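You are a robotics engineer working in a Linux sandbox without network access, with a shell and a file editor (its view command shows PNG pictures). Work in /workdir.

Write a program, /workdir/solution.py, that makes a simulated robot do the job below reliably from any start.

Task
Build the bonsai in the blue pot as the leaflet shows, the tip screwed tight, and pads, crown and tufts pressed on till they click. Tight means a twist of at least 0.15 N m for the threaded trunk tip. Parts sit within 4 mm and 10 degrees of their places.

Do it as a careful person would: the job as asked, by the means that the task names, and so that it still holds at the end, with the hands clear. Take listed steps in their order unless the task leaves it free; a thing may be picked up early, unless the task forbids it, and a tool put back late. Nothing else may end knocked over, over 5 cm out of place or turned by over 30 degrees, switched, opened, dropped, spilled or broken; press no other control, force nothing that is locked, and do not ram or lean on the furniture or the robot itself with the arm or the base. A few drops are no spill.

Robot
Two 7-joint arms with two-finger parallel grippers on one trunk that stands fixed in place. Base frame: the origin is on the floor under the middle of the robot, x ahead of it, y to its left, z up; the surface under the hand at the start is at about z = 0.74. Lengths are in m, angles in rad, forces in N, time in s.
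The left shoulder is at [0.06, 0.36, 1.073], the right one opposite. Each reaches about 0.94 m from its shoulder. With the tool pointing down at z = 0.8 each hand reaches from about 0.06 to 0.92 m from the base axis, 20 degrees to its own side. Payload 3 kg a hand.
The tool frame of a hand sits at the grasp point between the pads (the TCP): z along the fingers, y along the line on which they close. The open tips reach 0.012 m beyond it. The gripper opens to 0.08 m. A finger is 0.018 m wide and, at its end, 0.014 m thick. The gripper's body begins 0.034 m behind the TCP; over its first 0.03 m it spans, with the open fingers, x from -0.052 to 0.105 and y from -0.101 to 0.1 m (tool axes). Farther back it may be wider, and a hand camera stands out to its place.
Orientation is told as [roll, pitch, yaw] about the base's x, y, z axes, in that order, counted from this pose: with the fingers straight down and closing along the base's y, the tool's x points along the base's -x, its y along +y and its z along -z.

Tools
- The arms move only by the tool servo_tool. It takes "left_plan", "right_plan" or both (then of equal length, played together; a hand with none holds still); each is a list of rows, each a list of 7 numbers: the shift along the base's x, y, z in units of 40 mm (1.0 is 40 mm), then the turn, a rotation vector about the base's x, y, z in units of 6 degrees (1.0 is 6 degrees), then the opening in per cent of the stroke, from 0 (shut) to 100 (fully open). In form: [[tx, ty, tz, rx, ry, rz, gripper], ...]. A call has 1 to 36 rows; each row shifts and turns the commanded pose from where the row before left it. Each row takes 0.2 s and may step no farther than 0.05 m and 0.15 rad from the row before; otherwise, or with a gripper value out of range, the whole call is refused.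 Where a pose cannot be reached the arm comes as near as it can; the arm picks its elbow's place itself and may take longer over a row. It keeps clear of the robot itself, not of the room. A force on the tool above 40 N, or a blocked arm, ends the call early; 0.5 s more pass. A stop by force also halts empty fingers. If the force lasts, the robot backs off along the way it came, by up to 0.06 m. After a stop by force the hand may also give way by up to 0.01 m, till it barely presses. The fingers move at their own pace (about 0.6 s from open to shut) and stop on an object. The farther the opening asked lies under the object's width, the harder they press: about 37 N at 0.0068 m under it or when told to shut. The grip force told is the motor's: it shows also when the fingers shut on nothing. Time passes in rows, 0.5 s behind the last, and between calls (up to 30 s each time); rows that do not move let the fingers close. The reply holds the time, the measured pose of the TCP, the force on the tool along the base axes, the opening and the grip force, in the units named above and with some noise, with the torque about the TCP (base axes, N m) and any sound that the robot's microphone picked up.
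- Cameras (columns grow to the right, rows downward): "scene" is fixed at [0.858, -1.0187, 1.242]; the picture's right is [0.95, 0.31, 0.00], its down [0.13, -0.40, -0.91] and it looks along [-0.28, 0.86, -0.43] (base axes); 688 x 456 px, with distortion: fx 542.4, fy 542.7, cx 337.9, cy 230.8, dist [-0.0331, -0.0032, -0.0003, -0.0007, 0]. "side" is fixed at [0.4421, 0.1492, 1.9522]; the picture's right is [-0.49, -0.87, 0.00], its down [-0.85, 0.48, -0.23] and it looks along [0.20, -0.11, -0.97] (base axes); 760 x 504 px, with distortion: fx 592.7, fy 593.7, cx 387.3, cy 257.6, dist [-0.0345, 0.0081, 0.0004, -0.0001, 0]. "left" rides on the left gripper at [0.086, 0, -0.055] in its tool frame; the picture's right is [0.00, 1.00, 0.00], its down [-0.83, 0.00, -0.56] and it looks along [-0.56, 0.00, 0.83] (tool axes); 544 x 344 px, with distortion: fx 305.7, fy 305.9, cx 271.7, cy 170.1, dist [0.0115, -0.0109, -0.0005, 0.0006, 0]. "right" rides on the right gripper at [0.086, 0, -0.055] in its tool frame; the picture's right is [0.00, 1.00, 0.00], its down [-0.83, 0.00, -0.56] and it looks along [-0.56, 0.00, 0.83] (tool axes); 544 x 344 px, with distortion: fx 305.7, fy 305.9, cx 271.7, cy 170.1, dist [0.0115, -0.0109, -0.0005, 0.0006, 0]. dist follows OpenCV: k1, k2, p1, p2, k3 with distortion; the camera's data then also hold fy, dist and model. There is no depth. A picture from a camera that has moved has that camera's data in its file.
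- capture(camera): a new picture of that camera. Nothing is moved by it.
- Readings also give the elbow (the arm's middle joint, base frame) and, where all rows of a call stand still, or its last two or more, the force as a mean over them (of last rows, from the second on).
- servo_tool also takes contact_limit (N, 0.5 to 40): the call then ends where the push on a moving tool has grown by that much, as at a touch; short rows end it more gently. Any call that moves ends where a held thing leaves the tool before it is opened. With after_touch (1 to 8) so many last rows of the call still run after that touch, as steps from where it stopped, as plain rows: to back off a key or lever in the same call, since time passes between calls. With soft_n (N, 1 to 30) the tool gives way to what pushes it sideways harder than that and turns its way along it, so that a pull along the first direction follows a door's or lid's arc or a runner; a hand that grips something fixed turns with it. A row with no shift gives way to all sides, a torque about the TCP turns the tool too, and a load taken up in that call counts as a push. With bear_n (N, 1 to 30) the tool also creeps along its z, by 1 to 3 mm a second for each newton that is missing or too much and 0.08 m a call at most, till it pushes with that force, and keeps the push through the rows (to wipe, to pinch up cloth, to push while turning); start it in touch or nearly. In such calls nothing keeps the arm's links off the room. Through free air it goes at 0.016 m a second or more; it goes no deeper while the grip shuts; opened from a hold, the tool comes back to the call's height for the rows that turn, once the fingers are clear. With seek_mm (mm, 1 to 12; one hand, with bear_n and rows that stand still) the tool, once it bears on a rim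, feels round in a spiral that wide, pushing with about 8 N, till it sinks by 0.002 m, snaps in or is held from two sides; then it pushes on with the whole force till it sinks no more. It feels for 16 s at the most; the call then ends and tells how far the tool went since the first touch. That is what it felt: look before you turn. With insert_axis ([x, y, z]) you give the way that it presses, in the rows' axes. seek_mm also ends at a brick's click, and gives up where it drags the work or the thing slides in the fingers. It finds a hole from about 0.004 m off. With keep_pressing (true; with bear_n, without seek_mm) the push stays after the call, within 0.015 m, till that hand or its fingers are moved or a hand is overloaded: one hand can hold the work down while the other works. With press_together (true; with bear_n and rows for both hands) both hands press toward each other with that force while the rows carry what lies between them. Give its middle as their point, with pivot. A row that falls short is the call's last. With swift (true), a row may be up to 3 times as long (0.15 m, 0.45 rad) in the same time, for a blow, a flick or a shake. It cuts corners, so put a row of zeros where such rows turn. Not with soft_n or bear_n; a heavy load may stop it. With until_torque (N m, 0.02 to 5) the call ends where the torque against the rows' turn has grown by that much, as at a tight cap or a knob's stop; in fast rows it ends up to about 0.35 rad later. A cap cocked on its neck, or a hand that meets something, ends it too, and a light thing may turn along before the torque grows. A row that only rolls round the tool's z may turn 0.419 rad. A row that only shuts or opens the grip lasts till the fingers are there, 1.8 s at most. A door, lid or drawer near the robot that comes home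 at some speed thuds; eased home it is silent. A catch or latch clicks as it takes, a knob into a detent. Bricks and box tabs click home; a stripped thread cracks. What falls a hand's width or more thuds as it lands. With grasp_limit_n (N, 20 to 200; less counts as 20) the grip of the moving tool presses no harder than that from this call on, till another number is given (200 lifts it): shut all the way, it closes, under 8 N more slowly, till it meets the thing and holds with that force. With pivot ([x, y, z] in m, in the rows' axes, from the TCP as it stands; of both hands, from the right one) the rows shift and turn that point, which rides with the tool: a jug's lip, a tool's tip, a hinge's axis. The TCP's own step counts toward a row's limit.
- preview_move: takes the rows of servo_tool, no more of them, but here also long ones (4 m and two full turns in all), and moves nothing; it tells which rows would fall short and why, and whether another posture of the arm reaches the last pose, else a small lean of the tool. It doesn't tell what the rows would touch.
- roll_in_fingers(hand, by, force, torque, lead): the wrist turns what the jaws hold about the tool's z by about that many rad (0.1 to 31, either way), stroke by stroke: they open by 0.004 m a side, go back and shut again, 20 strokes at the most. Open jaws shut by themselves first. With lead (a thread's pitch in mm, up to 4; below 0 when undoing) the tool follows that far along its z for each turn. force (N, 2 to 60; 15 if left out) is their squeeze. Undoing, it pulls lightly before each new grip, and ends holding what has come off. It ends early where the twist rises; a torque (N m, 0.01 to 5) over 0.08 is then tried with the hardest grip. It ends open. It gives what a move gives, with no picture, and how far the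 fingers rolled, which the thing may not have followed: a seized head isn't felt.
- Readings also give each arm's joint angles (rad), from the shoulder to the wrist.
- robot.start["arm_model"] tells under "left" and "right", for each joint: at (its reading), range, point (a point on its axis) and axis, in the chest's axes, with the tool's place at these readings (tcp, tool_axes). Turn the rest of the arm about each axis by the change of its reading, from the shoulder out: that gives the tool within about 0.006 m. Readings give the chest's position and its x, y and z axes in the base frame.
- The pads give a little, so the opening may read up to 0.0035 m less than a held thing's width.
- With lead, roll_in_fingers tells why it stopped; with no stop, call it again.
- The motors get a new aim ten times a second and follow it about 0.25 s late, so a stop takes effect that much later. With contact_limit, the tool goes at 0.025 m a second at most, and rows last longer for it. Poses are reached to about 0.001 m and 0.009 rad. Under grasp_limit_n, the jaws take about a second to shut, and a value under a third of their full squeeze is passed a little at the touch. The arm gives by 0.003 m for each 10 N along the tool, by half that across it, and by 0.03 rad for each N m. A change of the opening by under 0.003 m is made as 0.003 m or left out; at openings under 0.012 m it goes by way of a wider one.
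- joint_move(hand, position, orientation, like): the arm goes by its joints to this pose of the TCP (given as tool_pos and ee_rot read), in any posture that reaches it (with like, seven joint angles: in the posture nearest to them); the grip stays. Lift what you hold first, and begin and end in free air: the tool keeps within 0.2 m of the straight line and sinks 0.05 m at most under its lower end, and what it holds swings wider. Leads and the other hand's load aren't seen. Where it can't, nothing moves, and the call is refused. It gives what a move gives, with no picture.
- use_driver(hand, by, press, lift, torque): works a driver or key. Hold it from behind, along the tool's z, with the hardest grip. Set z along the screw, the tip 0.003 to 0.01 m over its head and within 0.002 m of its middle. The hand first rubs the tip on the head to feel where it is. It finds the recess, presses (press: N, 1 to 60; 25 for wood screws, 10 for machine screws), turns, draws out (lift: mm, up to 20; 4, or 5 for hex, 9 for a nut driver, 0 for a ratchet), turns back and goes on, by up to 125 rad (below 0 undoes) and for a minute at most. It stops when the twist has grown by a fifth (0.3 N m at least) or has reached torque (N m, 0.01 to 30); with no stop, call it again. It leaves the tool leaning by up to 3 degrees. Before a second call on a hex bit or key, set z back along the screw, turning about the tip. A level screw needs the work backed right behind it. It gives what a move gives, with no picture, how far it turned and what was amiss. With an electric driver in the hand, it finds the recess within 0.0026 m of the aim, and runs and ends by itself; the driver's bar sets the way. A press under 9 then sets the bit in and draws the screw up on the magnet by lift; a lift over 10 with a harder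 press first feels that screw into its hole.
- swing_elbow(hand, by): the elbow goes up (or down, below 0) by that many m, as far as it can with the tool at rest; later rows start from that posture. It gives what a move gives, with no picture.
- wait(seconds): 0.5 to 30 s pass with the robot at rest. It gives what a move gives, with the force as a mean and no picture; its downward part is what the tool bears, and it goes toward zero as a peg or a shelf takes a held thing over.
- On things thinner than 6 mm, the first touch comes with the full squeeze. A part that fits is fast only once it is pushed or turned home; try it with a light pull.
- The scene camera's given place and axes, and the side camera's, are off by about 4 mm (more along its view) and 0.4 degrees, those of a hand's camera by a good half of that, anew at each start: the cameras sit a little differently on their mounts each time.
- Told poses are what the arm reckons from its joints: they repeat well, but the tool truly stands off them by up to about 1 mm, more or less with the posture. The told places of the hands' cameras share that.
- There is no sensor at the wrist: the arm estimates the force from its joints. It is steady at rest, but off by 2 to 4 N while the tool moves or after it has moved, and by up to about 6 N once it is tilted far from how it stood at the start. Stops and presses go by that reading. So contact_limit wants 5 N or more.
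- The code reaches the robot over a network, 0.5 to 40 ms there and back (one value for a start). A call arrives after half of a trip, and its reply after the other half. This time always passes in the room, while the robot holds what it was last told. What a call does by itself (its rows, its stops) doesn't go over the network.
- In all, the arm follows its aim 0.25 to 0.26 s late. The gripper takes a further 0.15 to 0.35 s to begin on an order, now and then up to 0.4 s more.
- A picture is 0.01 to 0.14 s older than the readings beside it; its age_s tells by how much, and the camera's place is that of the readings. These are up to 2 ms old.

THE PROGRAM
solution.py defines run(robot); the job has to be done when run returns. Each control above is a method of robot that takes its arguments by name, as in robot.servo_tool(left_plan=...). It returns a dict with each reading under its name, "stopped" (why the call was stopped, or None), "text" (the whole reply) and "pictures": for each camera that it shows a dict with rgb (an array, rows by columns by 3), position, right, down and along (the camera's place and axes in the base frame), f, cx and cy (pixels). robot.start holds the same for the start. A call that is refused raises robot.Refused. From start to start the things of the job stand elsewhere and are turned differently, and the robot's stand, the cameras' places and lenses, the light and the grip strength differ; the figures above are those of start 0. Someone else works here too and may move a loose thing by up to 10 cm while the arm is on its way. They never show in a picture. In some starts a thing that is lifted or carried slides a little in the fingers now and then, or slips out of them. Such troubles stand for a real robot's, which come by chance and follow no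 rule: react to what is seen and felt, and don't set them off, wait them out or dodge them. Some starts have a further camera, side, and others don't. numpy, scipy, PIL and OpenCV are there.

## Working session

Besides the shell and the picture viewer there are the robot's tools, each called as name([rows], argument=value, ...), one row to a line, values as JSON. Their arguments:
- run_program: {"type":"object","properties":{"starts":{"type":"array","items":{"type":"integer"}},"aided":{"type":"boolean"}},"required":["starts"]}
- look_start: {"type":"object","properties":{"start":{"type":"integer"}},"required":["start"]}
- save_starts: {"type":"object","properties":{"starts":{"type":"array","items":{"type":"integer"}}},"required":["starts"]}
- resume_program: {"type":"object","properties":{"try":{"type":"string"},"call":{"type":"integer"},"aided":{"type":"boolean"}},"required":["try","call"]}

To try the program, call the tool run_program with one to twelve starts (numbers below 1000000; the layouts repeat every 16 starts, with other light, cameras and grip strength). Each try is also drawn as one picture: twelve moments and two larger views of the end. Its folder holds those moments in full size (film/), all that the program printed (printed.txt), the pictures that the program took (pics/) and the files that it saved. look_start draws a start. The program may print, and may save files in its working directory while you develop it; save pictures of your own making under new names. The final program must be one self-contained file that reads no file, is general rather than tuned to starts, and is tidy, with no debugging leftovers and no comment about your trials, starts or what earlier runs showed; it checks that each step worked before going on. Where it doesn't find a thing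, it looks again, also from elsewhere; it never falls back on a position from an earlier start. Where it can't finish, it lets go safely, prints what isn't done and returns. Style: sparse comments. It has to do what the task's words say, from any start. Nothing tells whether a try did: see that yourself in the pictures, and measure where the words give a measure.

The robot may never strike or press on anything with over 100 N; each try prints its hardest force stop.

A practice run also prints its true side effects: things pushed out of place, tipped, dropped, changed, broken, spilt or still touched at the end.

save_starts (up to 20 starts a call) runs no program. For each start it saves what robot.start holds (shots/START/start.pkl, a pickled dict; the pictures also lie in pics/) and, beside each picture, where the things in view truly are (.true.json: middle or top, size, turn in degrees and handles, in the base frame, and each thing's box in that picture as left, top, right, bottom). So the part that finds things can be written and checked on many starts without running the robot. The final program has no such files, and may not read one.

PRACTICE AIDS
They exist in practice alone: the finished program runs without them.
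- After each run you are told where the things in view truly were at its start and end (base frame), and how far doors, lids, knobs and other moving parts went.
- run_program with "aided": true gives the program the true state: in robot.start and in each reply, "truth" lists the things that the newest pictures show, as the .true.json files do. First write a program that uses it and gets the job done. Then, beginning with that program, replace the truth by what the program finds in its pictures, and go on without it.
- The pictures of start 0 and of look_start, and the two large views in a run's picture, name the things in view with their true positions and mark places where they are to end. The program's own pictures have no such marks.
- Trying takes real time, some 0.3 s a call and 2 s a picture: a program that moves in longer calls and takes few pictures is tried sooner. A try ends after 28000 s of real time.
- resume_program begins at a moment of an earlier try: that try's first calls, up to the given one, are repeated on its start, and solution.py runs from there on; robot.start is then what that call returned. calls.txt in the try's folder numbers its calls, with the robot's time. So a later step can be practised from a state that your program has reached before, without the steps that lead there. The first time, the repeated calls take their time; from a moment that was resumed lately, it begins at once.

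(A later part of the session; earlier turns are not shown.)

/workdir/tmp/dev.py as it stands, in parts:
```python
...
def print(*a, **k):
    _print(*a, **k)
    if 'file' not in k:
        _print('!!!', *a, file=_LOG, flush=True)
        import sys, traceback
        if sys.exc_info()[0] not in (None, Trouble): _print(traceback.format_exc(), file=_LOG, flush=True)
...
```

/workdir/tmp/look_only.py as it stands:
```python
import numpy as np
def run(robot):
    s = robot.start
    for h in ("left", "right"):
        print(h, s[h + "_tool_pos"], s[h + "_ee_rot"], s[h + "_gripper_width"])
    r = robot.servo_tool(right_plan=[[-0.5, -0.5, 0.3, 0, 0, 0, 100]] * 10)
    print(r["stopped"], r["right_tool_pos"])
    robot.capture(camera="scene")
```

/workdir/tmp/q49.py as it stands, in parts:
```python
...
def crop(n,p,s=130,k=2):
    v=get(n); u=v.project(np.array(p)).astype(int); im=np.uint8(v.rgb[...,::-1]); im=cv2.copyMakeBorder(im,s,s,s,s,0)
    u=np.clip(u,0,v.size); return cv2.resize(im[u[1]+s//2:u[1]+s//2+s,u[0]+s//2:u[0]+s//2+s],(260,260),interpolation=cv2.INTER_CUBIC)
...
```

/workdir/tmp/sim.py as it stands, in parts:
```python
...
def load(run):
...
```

resume_program(try="070_start194", call=699)

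```text
start 194: the program ran to its end; ended at 1341 s after 2 calls; force stops 0; side effects: none; picture: runs/071_start194/film.png
truly, at the start (base frame, m): glazed pot middle [0.698, -0.032, 0.839], turned -92.0 degrees; large rock middle [0.538, -0.022, 0.76], turned -117.0 degrees; medium rock middle [0.685, -0.384, 0.755], turned 52.0 degrees; small rock middle [0.652, -0.177, 0.753], turned -96.0 degrees; thickest trunk section middle [0.565, 0.248, 0.768], turned -178.0 degrees; thick trunk section middle [0.547, 0.37, 0.763], turned 162.0 degrees; medium trunk section middle [0.551, 0.156, 0.768], turned -91.0 degrees; thin trunk section middle [0.69, 0.422, 0.759], turned 166.0 degrees; thinnest trunk section middle [0.809, 0.194, 0.759], turned 125.0 degrees; blossom tuft middle [0.725, -0.25, 0.75], turned 101.0 degrees; blossom tuft middle [0.462, 0.26, 0.75], turned -176.0 degrees; foliage pad middle [0.829, -0.299, 0.75], turned -15.0 degrees; foliage pad middle [0.62, -0.301, 0.75], turned -10.0 degrees; foliage pad middle [0.78, -0.39, 0.75], turned 99.0 degrees; foliage pad middle [0.501, -0.102, 0.75], turned 80.0 degrees; foliage pad middle [0.576, -0.109, 0.75], turned -10.0 degrees
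truly, at the end (base frame, m): glazed pot middle [0.728, -0.048, 0.839], turned -70.0 degrees; large rock middle [0.717, -0.122, 0.797], turned 90.0 degrees; medium rock middle [0.78, -0.107, 0.792], turned 9.0 degrees; small rock middle [0.669, 0.008, 0.79], turned -165.0 degrees; thickest trunk section middle [0.728, 0.009, 0.817], turned -70.0 degrees; thick trunk section middle [0.761, -0.073, 0.843], turned -70.0 degrees; medium trunk section middle [0.768, -0.023, 0.869], turned -70.0 degrees; thin trunk section middle [0.734, -0.013, 0.895], turned -70.0 degrees; thinnest trunk section middle [0.746, -0.054, 0.921], turned -70.0 degrees; blossom tuft middle [0.699, -0.084, 0.796], turned 92.0 degrees; blossom tuft middle [0.678, -0.028, 0.796], turned 155.0 degrees; foliage pad middle [0.802, -0.103, 0.862], turned -15.0 degrees; foliage pad middle [0.819, -0.035, 0.888], turned -160.0 degrees; foliage pad middle [0.714, 0.015, 0.914], turned -118.0 degrees; foliage pad middle [0.681, 0.054, 0.836], turned -159.0 degrees; foliage pad middle [0.741, 0.059, 0.836], turned -79.0 degrees
left [0.331, 0.4795, 1.08] [0.003, -0.002, -0.002] 0.0563
right [0.3303, -0.4798, 1.0804] [0.005, -0.009, -0.004] 0.0624
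None [0.1302, -0.68, 1.2002]
```

```bash
cd /workdir; cp solution.py tmp/look_only.py; wc -l tmp/look_only.py; cp tmp/clean15.py solution.py; cmp solution.py runs/070_start194/solution.py && echo "final restored"; ls runs/071_start194 runs/071_start194/pics | tail -12
```

```text
8 tmp/look_only.py
final restored
runs/071_start194:
calls.txt
film
film.png
pics
printed.txt
solution.py

runs/071_start194/pics:
758_scene.json
758_scene.png
```

View /workdir/runs/071_start194/film.png

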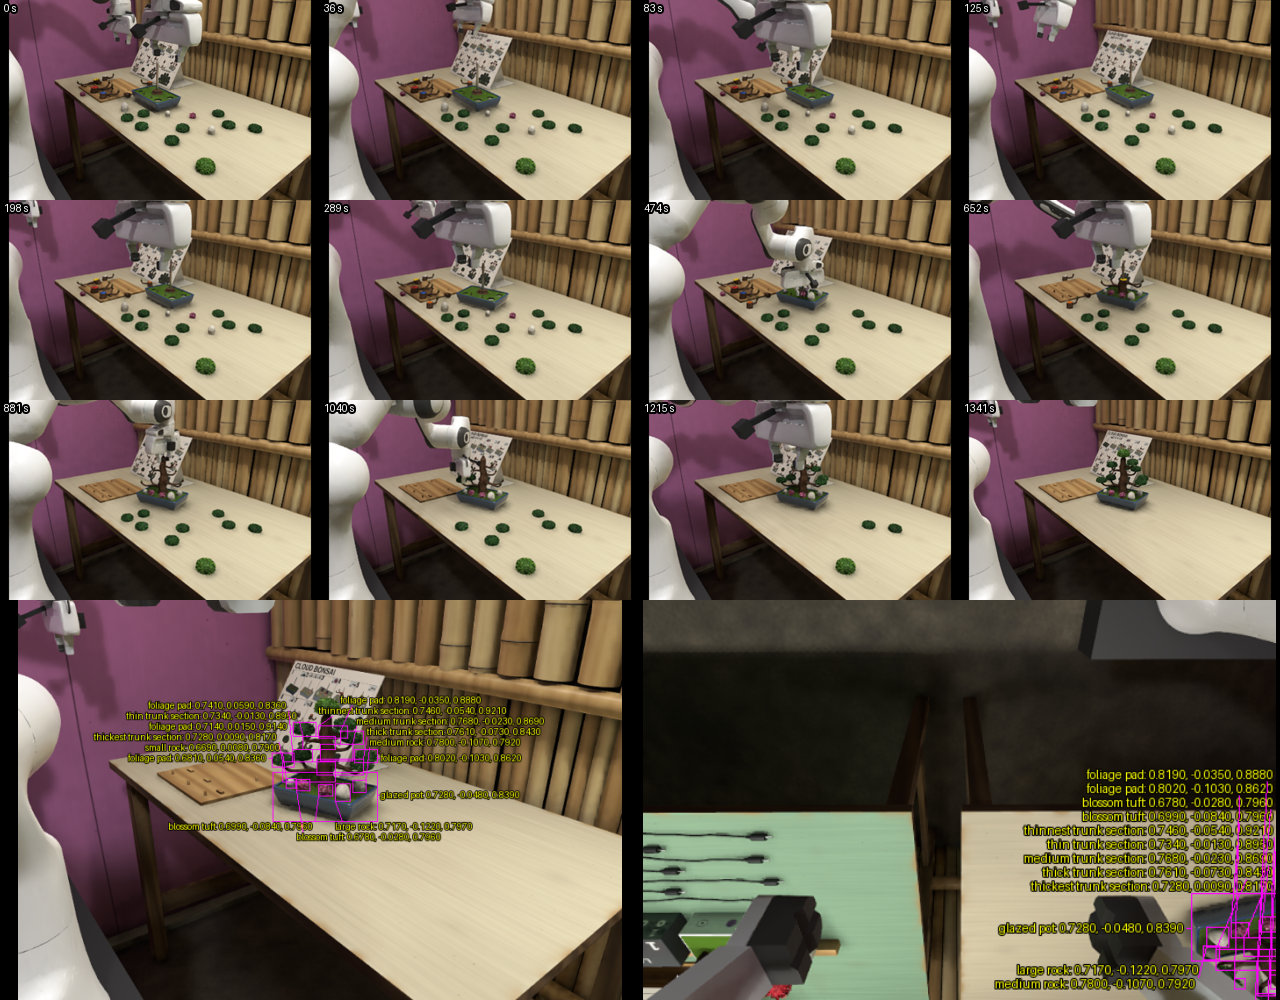

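```bash
cd /workdir; cp tmp/look_only.py solution.py; cat solution.py
```

```text
import numpy as np
def run(robot):
    s = robot.start
    for h in ("left", "right"):
        print(h, s[h + "_tool_pos"], s[h + "_ee_rot"], s[h + "_gripper_width"])
    r = robot.servo_tool(right_plan=[[-0.5, -0.5, 0.3, 0, 0, 0, 100]] * 10)
    print(r["stopped"], r["right_tool_pos"])
    robot.capture(camera="scene")
```

resume_program(try="070_start193", call=551)

```text
start 193: the program ran to its end; ended at 1067 s after 2 calls; force stops 0; side effects: none; picture: runs/072_start193/film.png
truly, at the start (base frame, m): glazed pot middle [0.608, -0.198, 0.839], turned -112.0 degrees; large rock middle [0.46, -0.063, 0.76], turned -94.0 degrees; medium rock middle [0.291, -0.326, 0.755], turned 125.0 degrees; small rock middle [0.41, -0.093, 0.753], turned 151.0 degrees; thickest trunk section middle [0.479, 0.131, 0.768], turned 174.0 degrees; thick trunk section middle [0.493, 0.235, 0.768], turned -12.0 degrees; medium trunk section middle [0.353, 0.042, 0.758], turned -100.0 degrees; thin trunk section middle [0.648, 0.205, 0.768], turned 119.0 degrees; thinnest trunk section middle [0.525, 0.342, 0.759], turned 37.0 degrees; blossom tuft middle [0.316, -0.103, 0.75], turned -55.0 degrees; blossom tuft middle [0.369, -0.256, 0.75], turned 116.0 degrees; foliage pad middle [0.442, -0.325, 0.75], turned -92.0 degrees; foliage pad middle [0.366, -0.405, 0.75], turned 144.0 degrees; foliage pad middle [0.629, -0.533, 0.75], turned 93.0 degrees; foliage pad middle [0.377, -0.502, 0.75], turned 146.0 degrees; foliage pad middle [0.309, -0.627, 0.75], turned -169.0 degrees
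truly, at the end (base frame, m): glazed pot middle [0.604, -0.2, 0.839], turned -110.0 degrees; large rock middle [0.551, -0.249, 0.797], turned -100.0 degrees; medium rock middle [0.604, -0.277, 0.792], turned 17.0 degrees; small rock middle [0.595, -0.119, 0.79], turned 95.0 degrees; thickest trunk section middle [0.64, -0.157, 0.817], turned -110.0 degrees; thick trunk section middle [0.613, -0.241, 0.843], turned -110.0 degrees; medium trunk section middle [0.651, -0.206, 0.869], turned -109.0 degrees; thin trunk section middle [0.631, -0.177, 0.895], turned -110.0 degrees; thinnest trunk section middle [0.613, -0.216, 0.921], turned -110.0 degrees; blossom tuft middle [0.579, -0.152, 0.796], turned -135.0 degrees; blossom tuft middle [0.558, -0.208, 0.796], turned -31.0 degrees; foliage pad middle [0.682, -0.127, 0.836], turned -22.0 degrees; foliage pad middle [0.625, -0.29, 0.862], turned 104.0 degrees; foliage pad middle [0.683, -0.247, 0.888], turned -127.0 degrees; foliage pad middle [0.698, -0.192, 0.888], turned 126.0 degrees; foliage pad middle [0.596, -0.243, 0.94], turned -119.0 degrees
left [0.3295, 0.48, 1.0805] [0.0, 0.0, -0.003] 0.0325
right [0.3294, -0.4804, 1.0798] [0.003, -0.009, -0.002] 0.0627
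None [0.1296, -0.68, 1.2]
```

resume_program(try="070_start195", call=698)

```text
start 195: the program ran to its end; ended at 1315 s after 2 calls; force stops 0; side effects: none; picture: runs/073_start195/film.png
truly, at the start (base frame, m): glazed pot middle [0.695, 0.02, 0.839], turned -90.0 degrees; large rock middle [0.525, 0.0, 0.76], turned -59.0 degrees; medium rock middle [0.873, -0.017, 0.755], turned 90.0 degrees; small rock middle [0.813, -0.119, 0.753], turned -165.0 degrees; thickest trunk section middle [0.591, 0.277, 0.766], turned 19.0 degrees; thick trunk section middle [0.683, 0.53, 0.755], turned -11.0 degrees; medium trunk section middle [0.484, 0.104, 0.756], turned 102.0 degrees; thin trunk section middle [0.789, 0.277, 0.759], turned 161.0 degrees; thinnest trunk section middle [0.701, 0.175, 0.768], turned -14.0 degrees; blossom tuft middle [0.469, -0.082, 0.75], turned 69.0 degrees; blossom tuft middle [0.576, 0.08, 0.75], turned -85.0 degrees; foliage pad middle [0.504, -0.42, 0.75], turned -44.0 degrees; foliage pad middle [0.501, -0.3, 0.75], turned 81.0 degrees; foliage pad middle [0.629, -0.32, 0.75], turned 78.0 degrees; foliage pad middle [0.685, -0.197, 0.75], turned -66.0 degrees; foliage pad middle [0.816, -0.023, 0.75], turned -178.0 degrees
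truly, at the end (base frame, m): glazed pot middle [0.672, 0.006, 0.839], turned -115.0 degrees; large rock middle [0.613, -0.04, 0.797], turned 150.0 degrees; medium rock middle [0.665, -0.073, 0.792], turned 101.0 degrees; small rock middle [0.671, 0.086, 0.79], turned -37.0 degrees; thickest trunk section middle [0.712, 0.046, 0.817], turned -115.0 degrees; thick trunk section middle [0.677, -0.036, 0.843], turned -115.0 degrees; medium trunk section middle [0.719, -0.005, 0.869], turned -115.0 degrees; thin trunk section middle [0.701, 0.026, 0.895], turned -115.0 degrees; thinnest trunk section middle [0.68, -0.011, 0.921], turned -115.0 degrees; blossom tuft middle [0.651, 0.055, 0.796], turned 173.0 degrees; blossom tuft middle [0.626, 0.001, 0.796], turned -30.0 degrees; foliage pad middle [0.661, -0.037, 0.94], turned 6.0 degrees; foliage pad middle [0.746, -0.049, 0.888], turned 171.0 degrees; foliage pad middle [0.685, -0.086, 0.862], turned 14.0 degrees; foliage pad middle [0.756, 0.073, 0.836], turned -139.0 degrees; foliage pad middle [0.626, -0.079, 0.862], turned -93.0 degrees
left [0.3305, 0.48, 1.0795] [0.002, 0.0, 0.002] 0.08
right [0.3304, -0.4797, 1.0805] [-0.001, 0.0, 0.0] 0.0624
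None [0.1298, -0.6798, 1.1997]
```

```bash
cd /workdir; cp tmp/clean15.py solution.py; cmp solution.py runs/070_start195/solution.py && echo "final restored"; python3 -m py_compile solution.py && wc -l solution.py
python3 -c "
from PIL import Image
import glob, json, numpy as np
m=Image.new('RGB',(1500,620))
for k,(d,p) in enumerate((('072_start193',(0.604,-0.2,0.88)),('071_start194',(0.728,-0.048,0.88)),('073_start195',(0.672,0.006,0.88)))):
    f=sorted(glob.glob(f'runs/{d}/pics/*scene.png'))[-1]
    j=json.load(open(f[:-4]+'.json'))
    i=Image.open(f).convert('RGB')
    try:
        v=np.array(p)-np.array(j['position']); z=v@j['along']
        u=j['cx']+j['f']*(v@j['right'])/z; w=j['cy']+j['f']*(v@j['down'])/z
        i=i.crop((int(u-75),int(w-93),int(u+75),int(w+93)))
    except Exception as e: print(e, list(j))
    m.paste(i.resize((500,620),Image.LANCZOS),(k*500,0))
m.save('tmp/crowns2.png')
"
```

```text
final restored
2561 solution.py
```

View /workdir/tmp/crowns2.png

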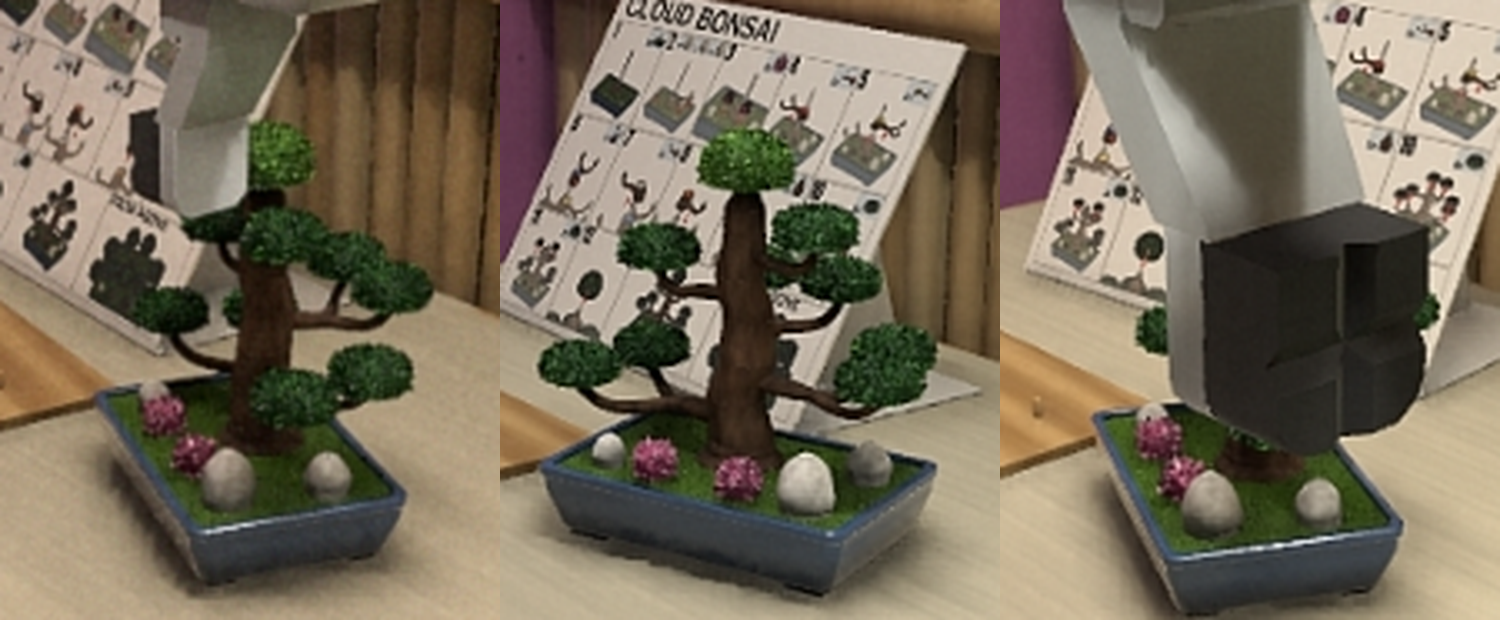

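View /workdir/runs/073_start195/film.png

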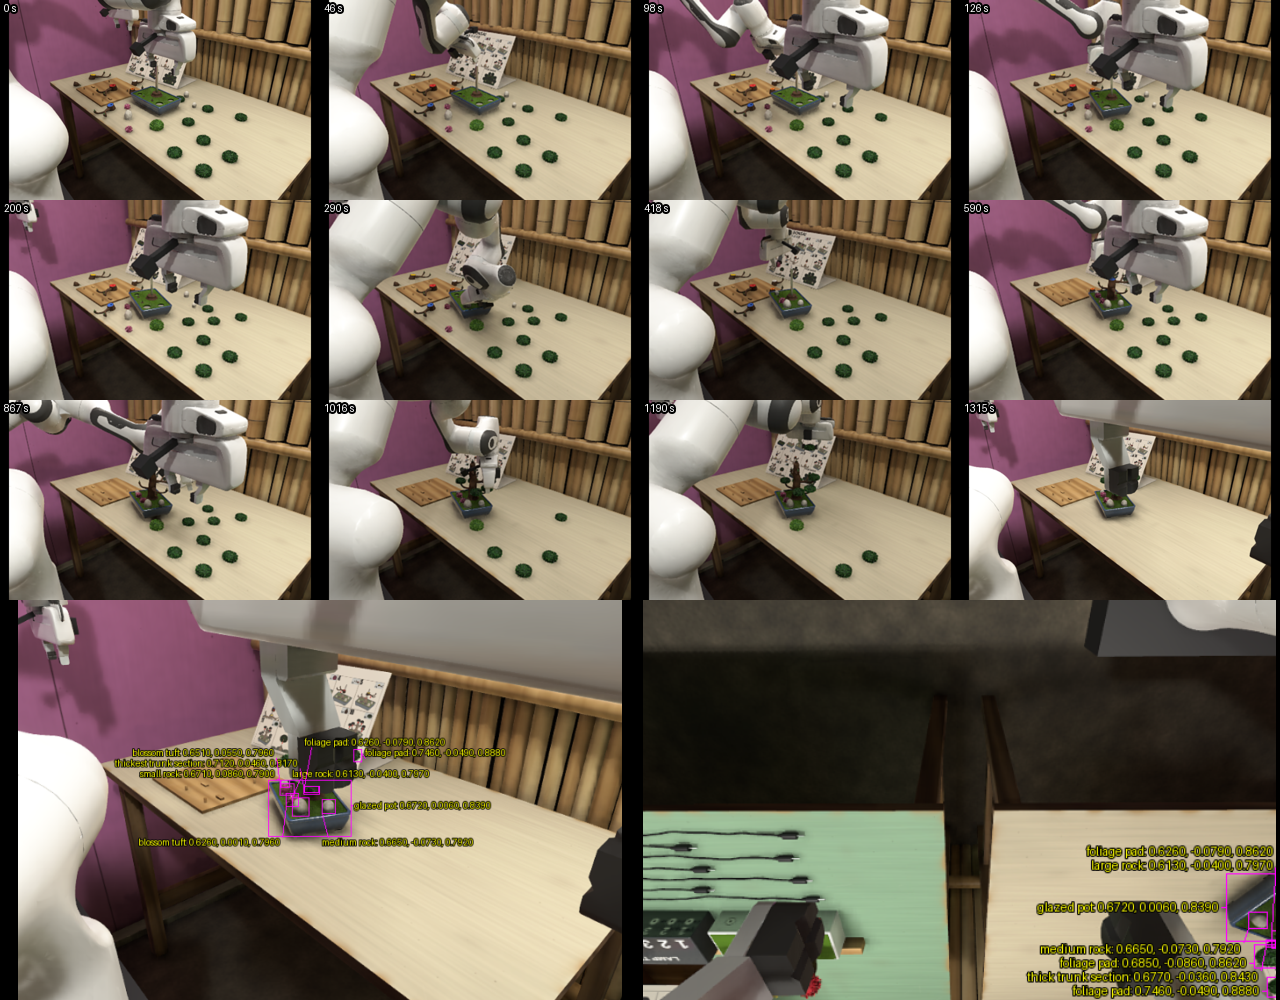

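```bash
cd /workdir; cat > solution.py <<'E'
def run(robot):
    r = robot.servo_tool(right_plan=[[0.3, 0, 0.7, 0, 0, 0, 100]] * 10)
    print(r["stopped"], r["right_tool_pos"])
    robot.capture(camera="scene")
E
```

```text
(no output)
```

resume_program(try="070_start195", call=698)

```text
start 195: the program ran to its end; ended at 1315 s after 2 calls; force stops 0; side effects: none; picture: runs/074_start195/film.png
truly, at the start (base frame, m): glazed pot middle [0.695, 0.02, 0.839], turned -90.0 degrees; large rock middle [0.525, 0.0, 0.76], turned -59.0 degrees; medium rock middle [0.873, -0.017, 0.755], turned 90.0 degrees; small rock middle [0.813, -0.119, 0.753], turned -165.0 degrees; thickest trunk section middle [0.591, 0.277, 0.766], turned 19.0 degrees; thick trunk section middle [0.683, 0.53, 0.755], turned -11.0 degrees; medium trunk section middle [0.484, 0.104, 0.756], turned 102.0 degrees; thin trunk section middle [0.789, 0.277, 0.759], turned 161.0 degrees; thinnest trunk section middle [0.701, 0.175, 0.768], turned -14.0 degrees; blossom tuft middle [0.469, -0.082, 0.75], turned 69.0 degrees; blossom tuft middle [0.576, 0.08, 0.75], turned -85.0 degrees; foliage pad middle [0.504, -0.42, 0.75], turned -44.0 degrees; foliage pad middle [0.501, -0.3, 0.75], turned 81.0 degrees; foliage pad middle [0.629, -0.32, 0.75], turned 78.0 degrees; foliage pad middle [0.685, -0.197, 0.75], turned -66.0 degrees; foliage pad middle [0.816, -0.023, 0.75], turned -178.0 degrees
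truly, at the end (base frame, m): glazed pot middle [0.672, 0.006, 0.839], turned -115.0 degrees; large rock middle [0.613, -0.04, 0.797], turned 150.0 degrees; medium rock middle [0.665, -0.073, 0.792], turned 101.0 degrees; small rock middle [0.671, 0.086, 0.79], turned -37.0 degrees; thickest trunk section middle [0.712, 0.046, 0.817], turned -115.0 degrees; thick trunk section middle [0.677, -0.036, 0.843], turned -115.0 degrees; medium trunk section middle [0.719, -0.005, 0.869], turned -115.0 degrees; thin trunk section middle [0.701, 0.026, 0.895], turned -115.0 degrees; thinnest trunk section middle [0.68, -0.011, 0.921], turned -115.0 degrees; blossom tuft middle [0.651, 0.055, 0.796], turned 173.0 degrees; blossom tuft middle [0.626, 0.001, 0.796], turned -30.0 degrees; foliage pad middle [0.661, -0.037, 0.94], turned 6.0 degrees; foliage pad middle [0.746, -0.049, 0.888], turned 171.0 degrees; foliage pad middle [0.685, -0.086, 0.862], turned 14.0 degrees; foliage pad middle [0.756, 0.073, 0.836], turned -139.0 degrees; foliage pad middle [0.626, -0.079, 0.862], turned -93.0 degrees
None [0.4502, -0.4796, 1.3605]
```

```bash
cd /workdir; cp tmp/clean15.py solution.py; for d in runs/070_start*; do cmp -s solution.py $d/solution.py || echo differs $d; done; echo "final restored: $(wc -l < solution.py) lines"
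python3 -c "
from PIL import Image
import glob, json, numpy as np
f=sorted(glob.glob('runs/074_start195/pics/*scene.png'))[-1]
j=json.load(open(f[:-4]+'.json')); i=Image.open(f).convert('RGB')
v=np.array((0.672,0.006,0.88))-np.array(j['position']); z=v@j['along']
u=j['cx']+j['f']*(v@j['right'])/z; w=j['cy']+j['f']*(v@j['down'])/z
i.crop((int(u-75),int(w-93),int(u+75),int(w+93))).resize((500,620),Image.LANCZOS).save('tmp/crowns3.png')
"; for d in runs/070_start*; do echo "${d#runs/070_}: $(tr '\n' '|' < $d/printed.txt | cut -c1-330)"; done
```

```text
final restored: 2561 lines
start186: The bonsai is built.|
start187: large rock: the large rock slipped out|tip: the tip is not where it was|The bonsai is built.|
start188: tuft: the tuft is not where it was|pad on the blue section: the pad slipped out|pad on the orange section: the pad slipped out|The bonsai is built.|
start189: The bonsai is built.|
start190: white section: the white section slipped out|pad on the blue section: the pot is not where it was|pad on the orange section: the pad slipped out|The bonsai is built.|
start191: The bonsai is built.|
start192: large rock: the left arm fell short|The bonsai is built.|
start193: The bonsai is built.|
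start194: large rock: the pot moved while it was looked at|The bonsai is built.|
start195: pad on the blue section: the pot is not where it was|The bonsai is built.|
start196: The bonsai is built.|
start197: The bonsai is built.|
```

View /workdir/tmp/crowns3.png

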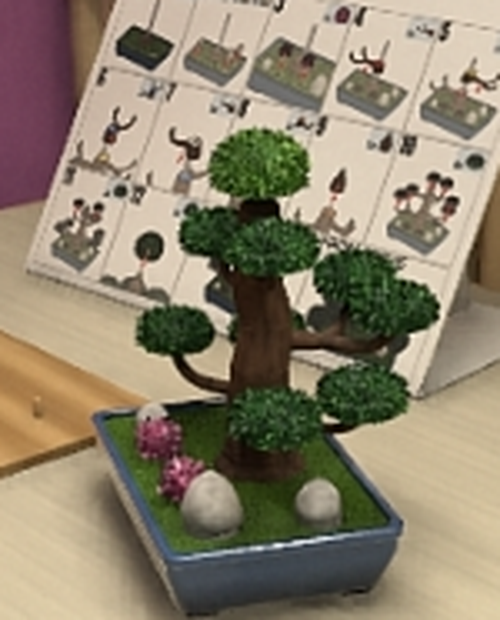

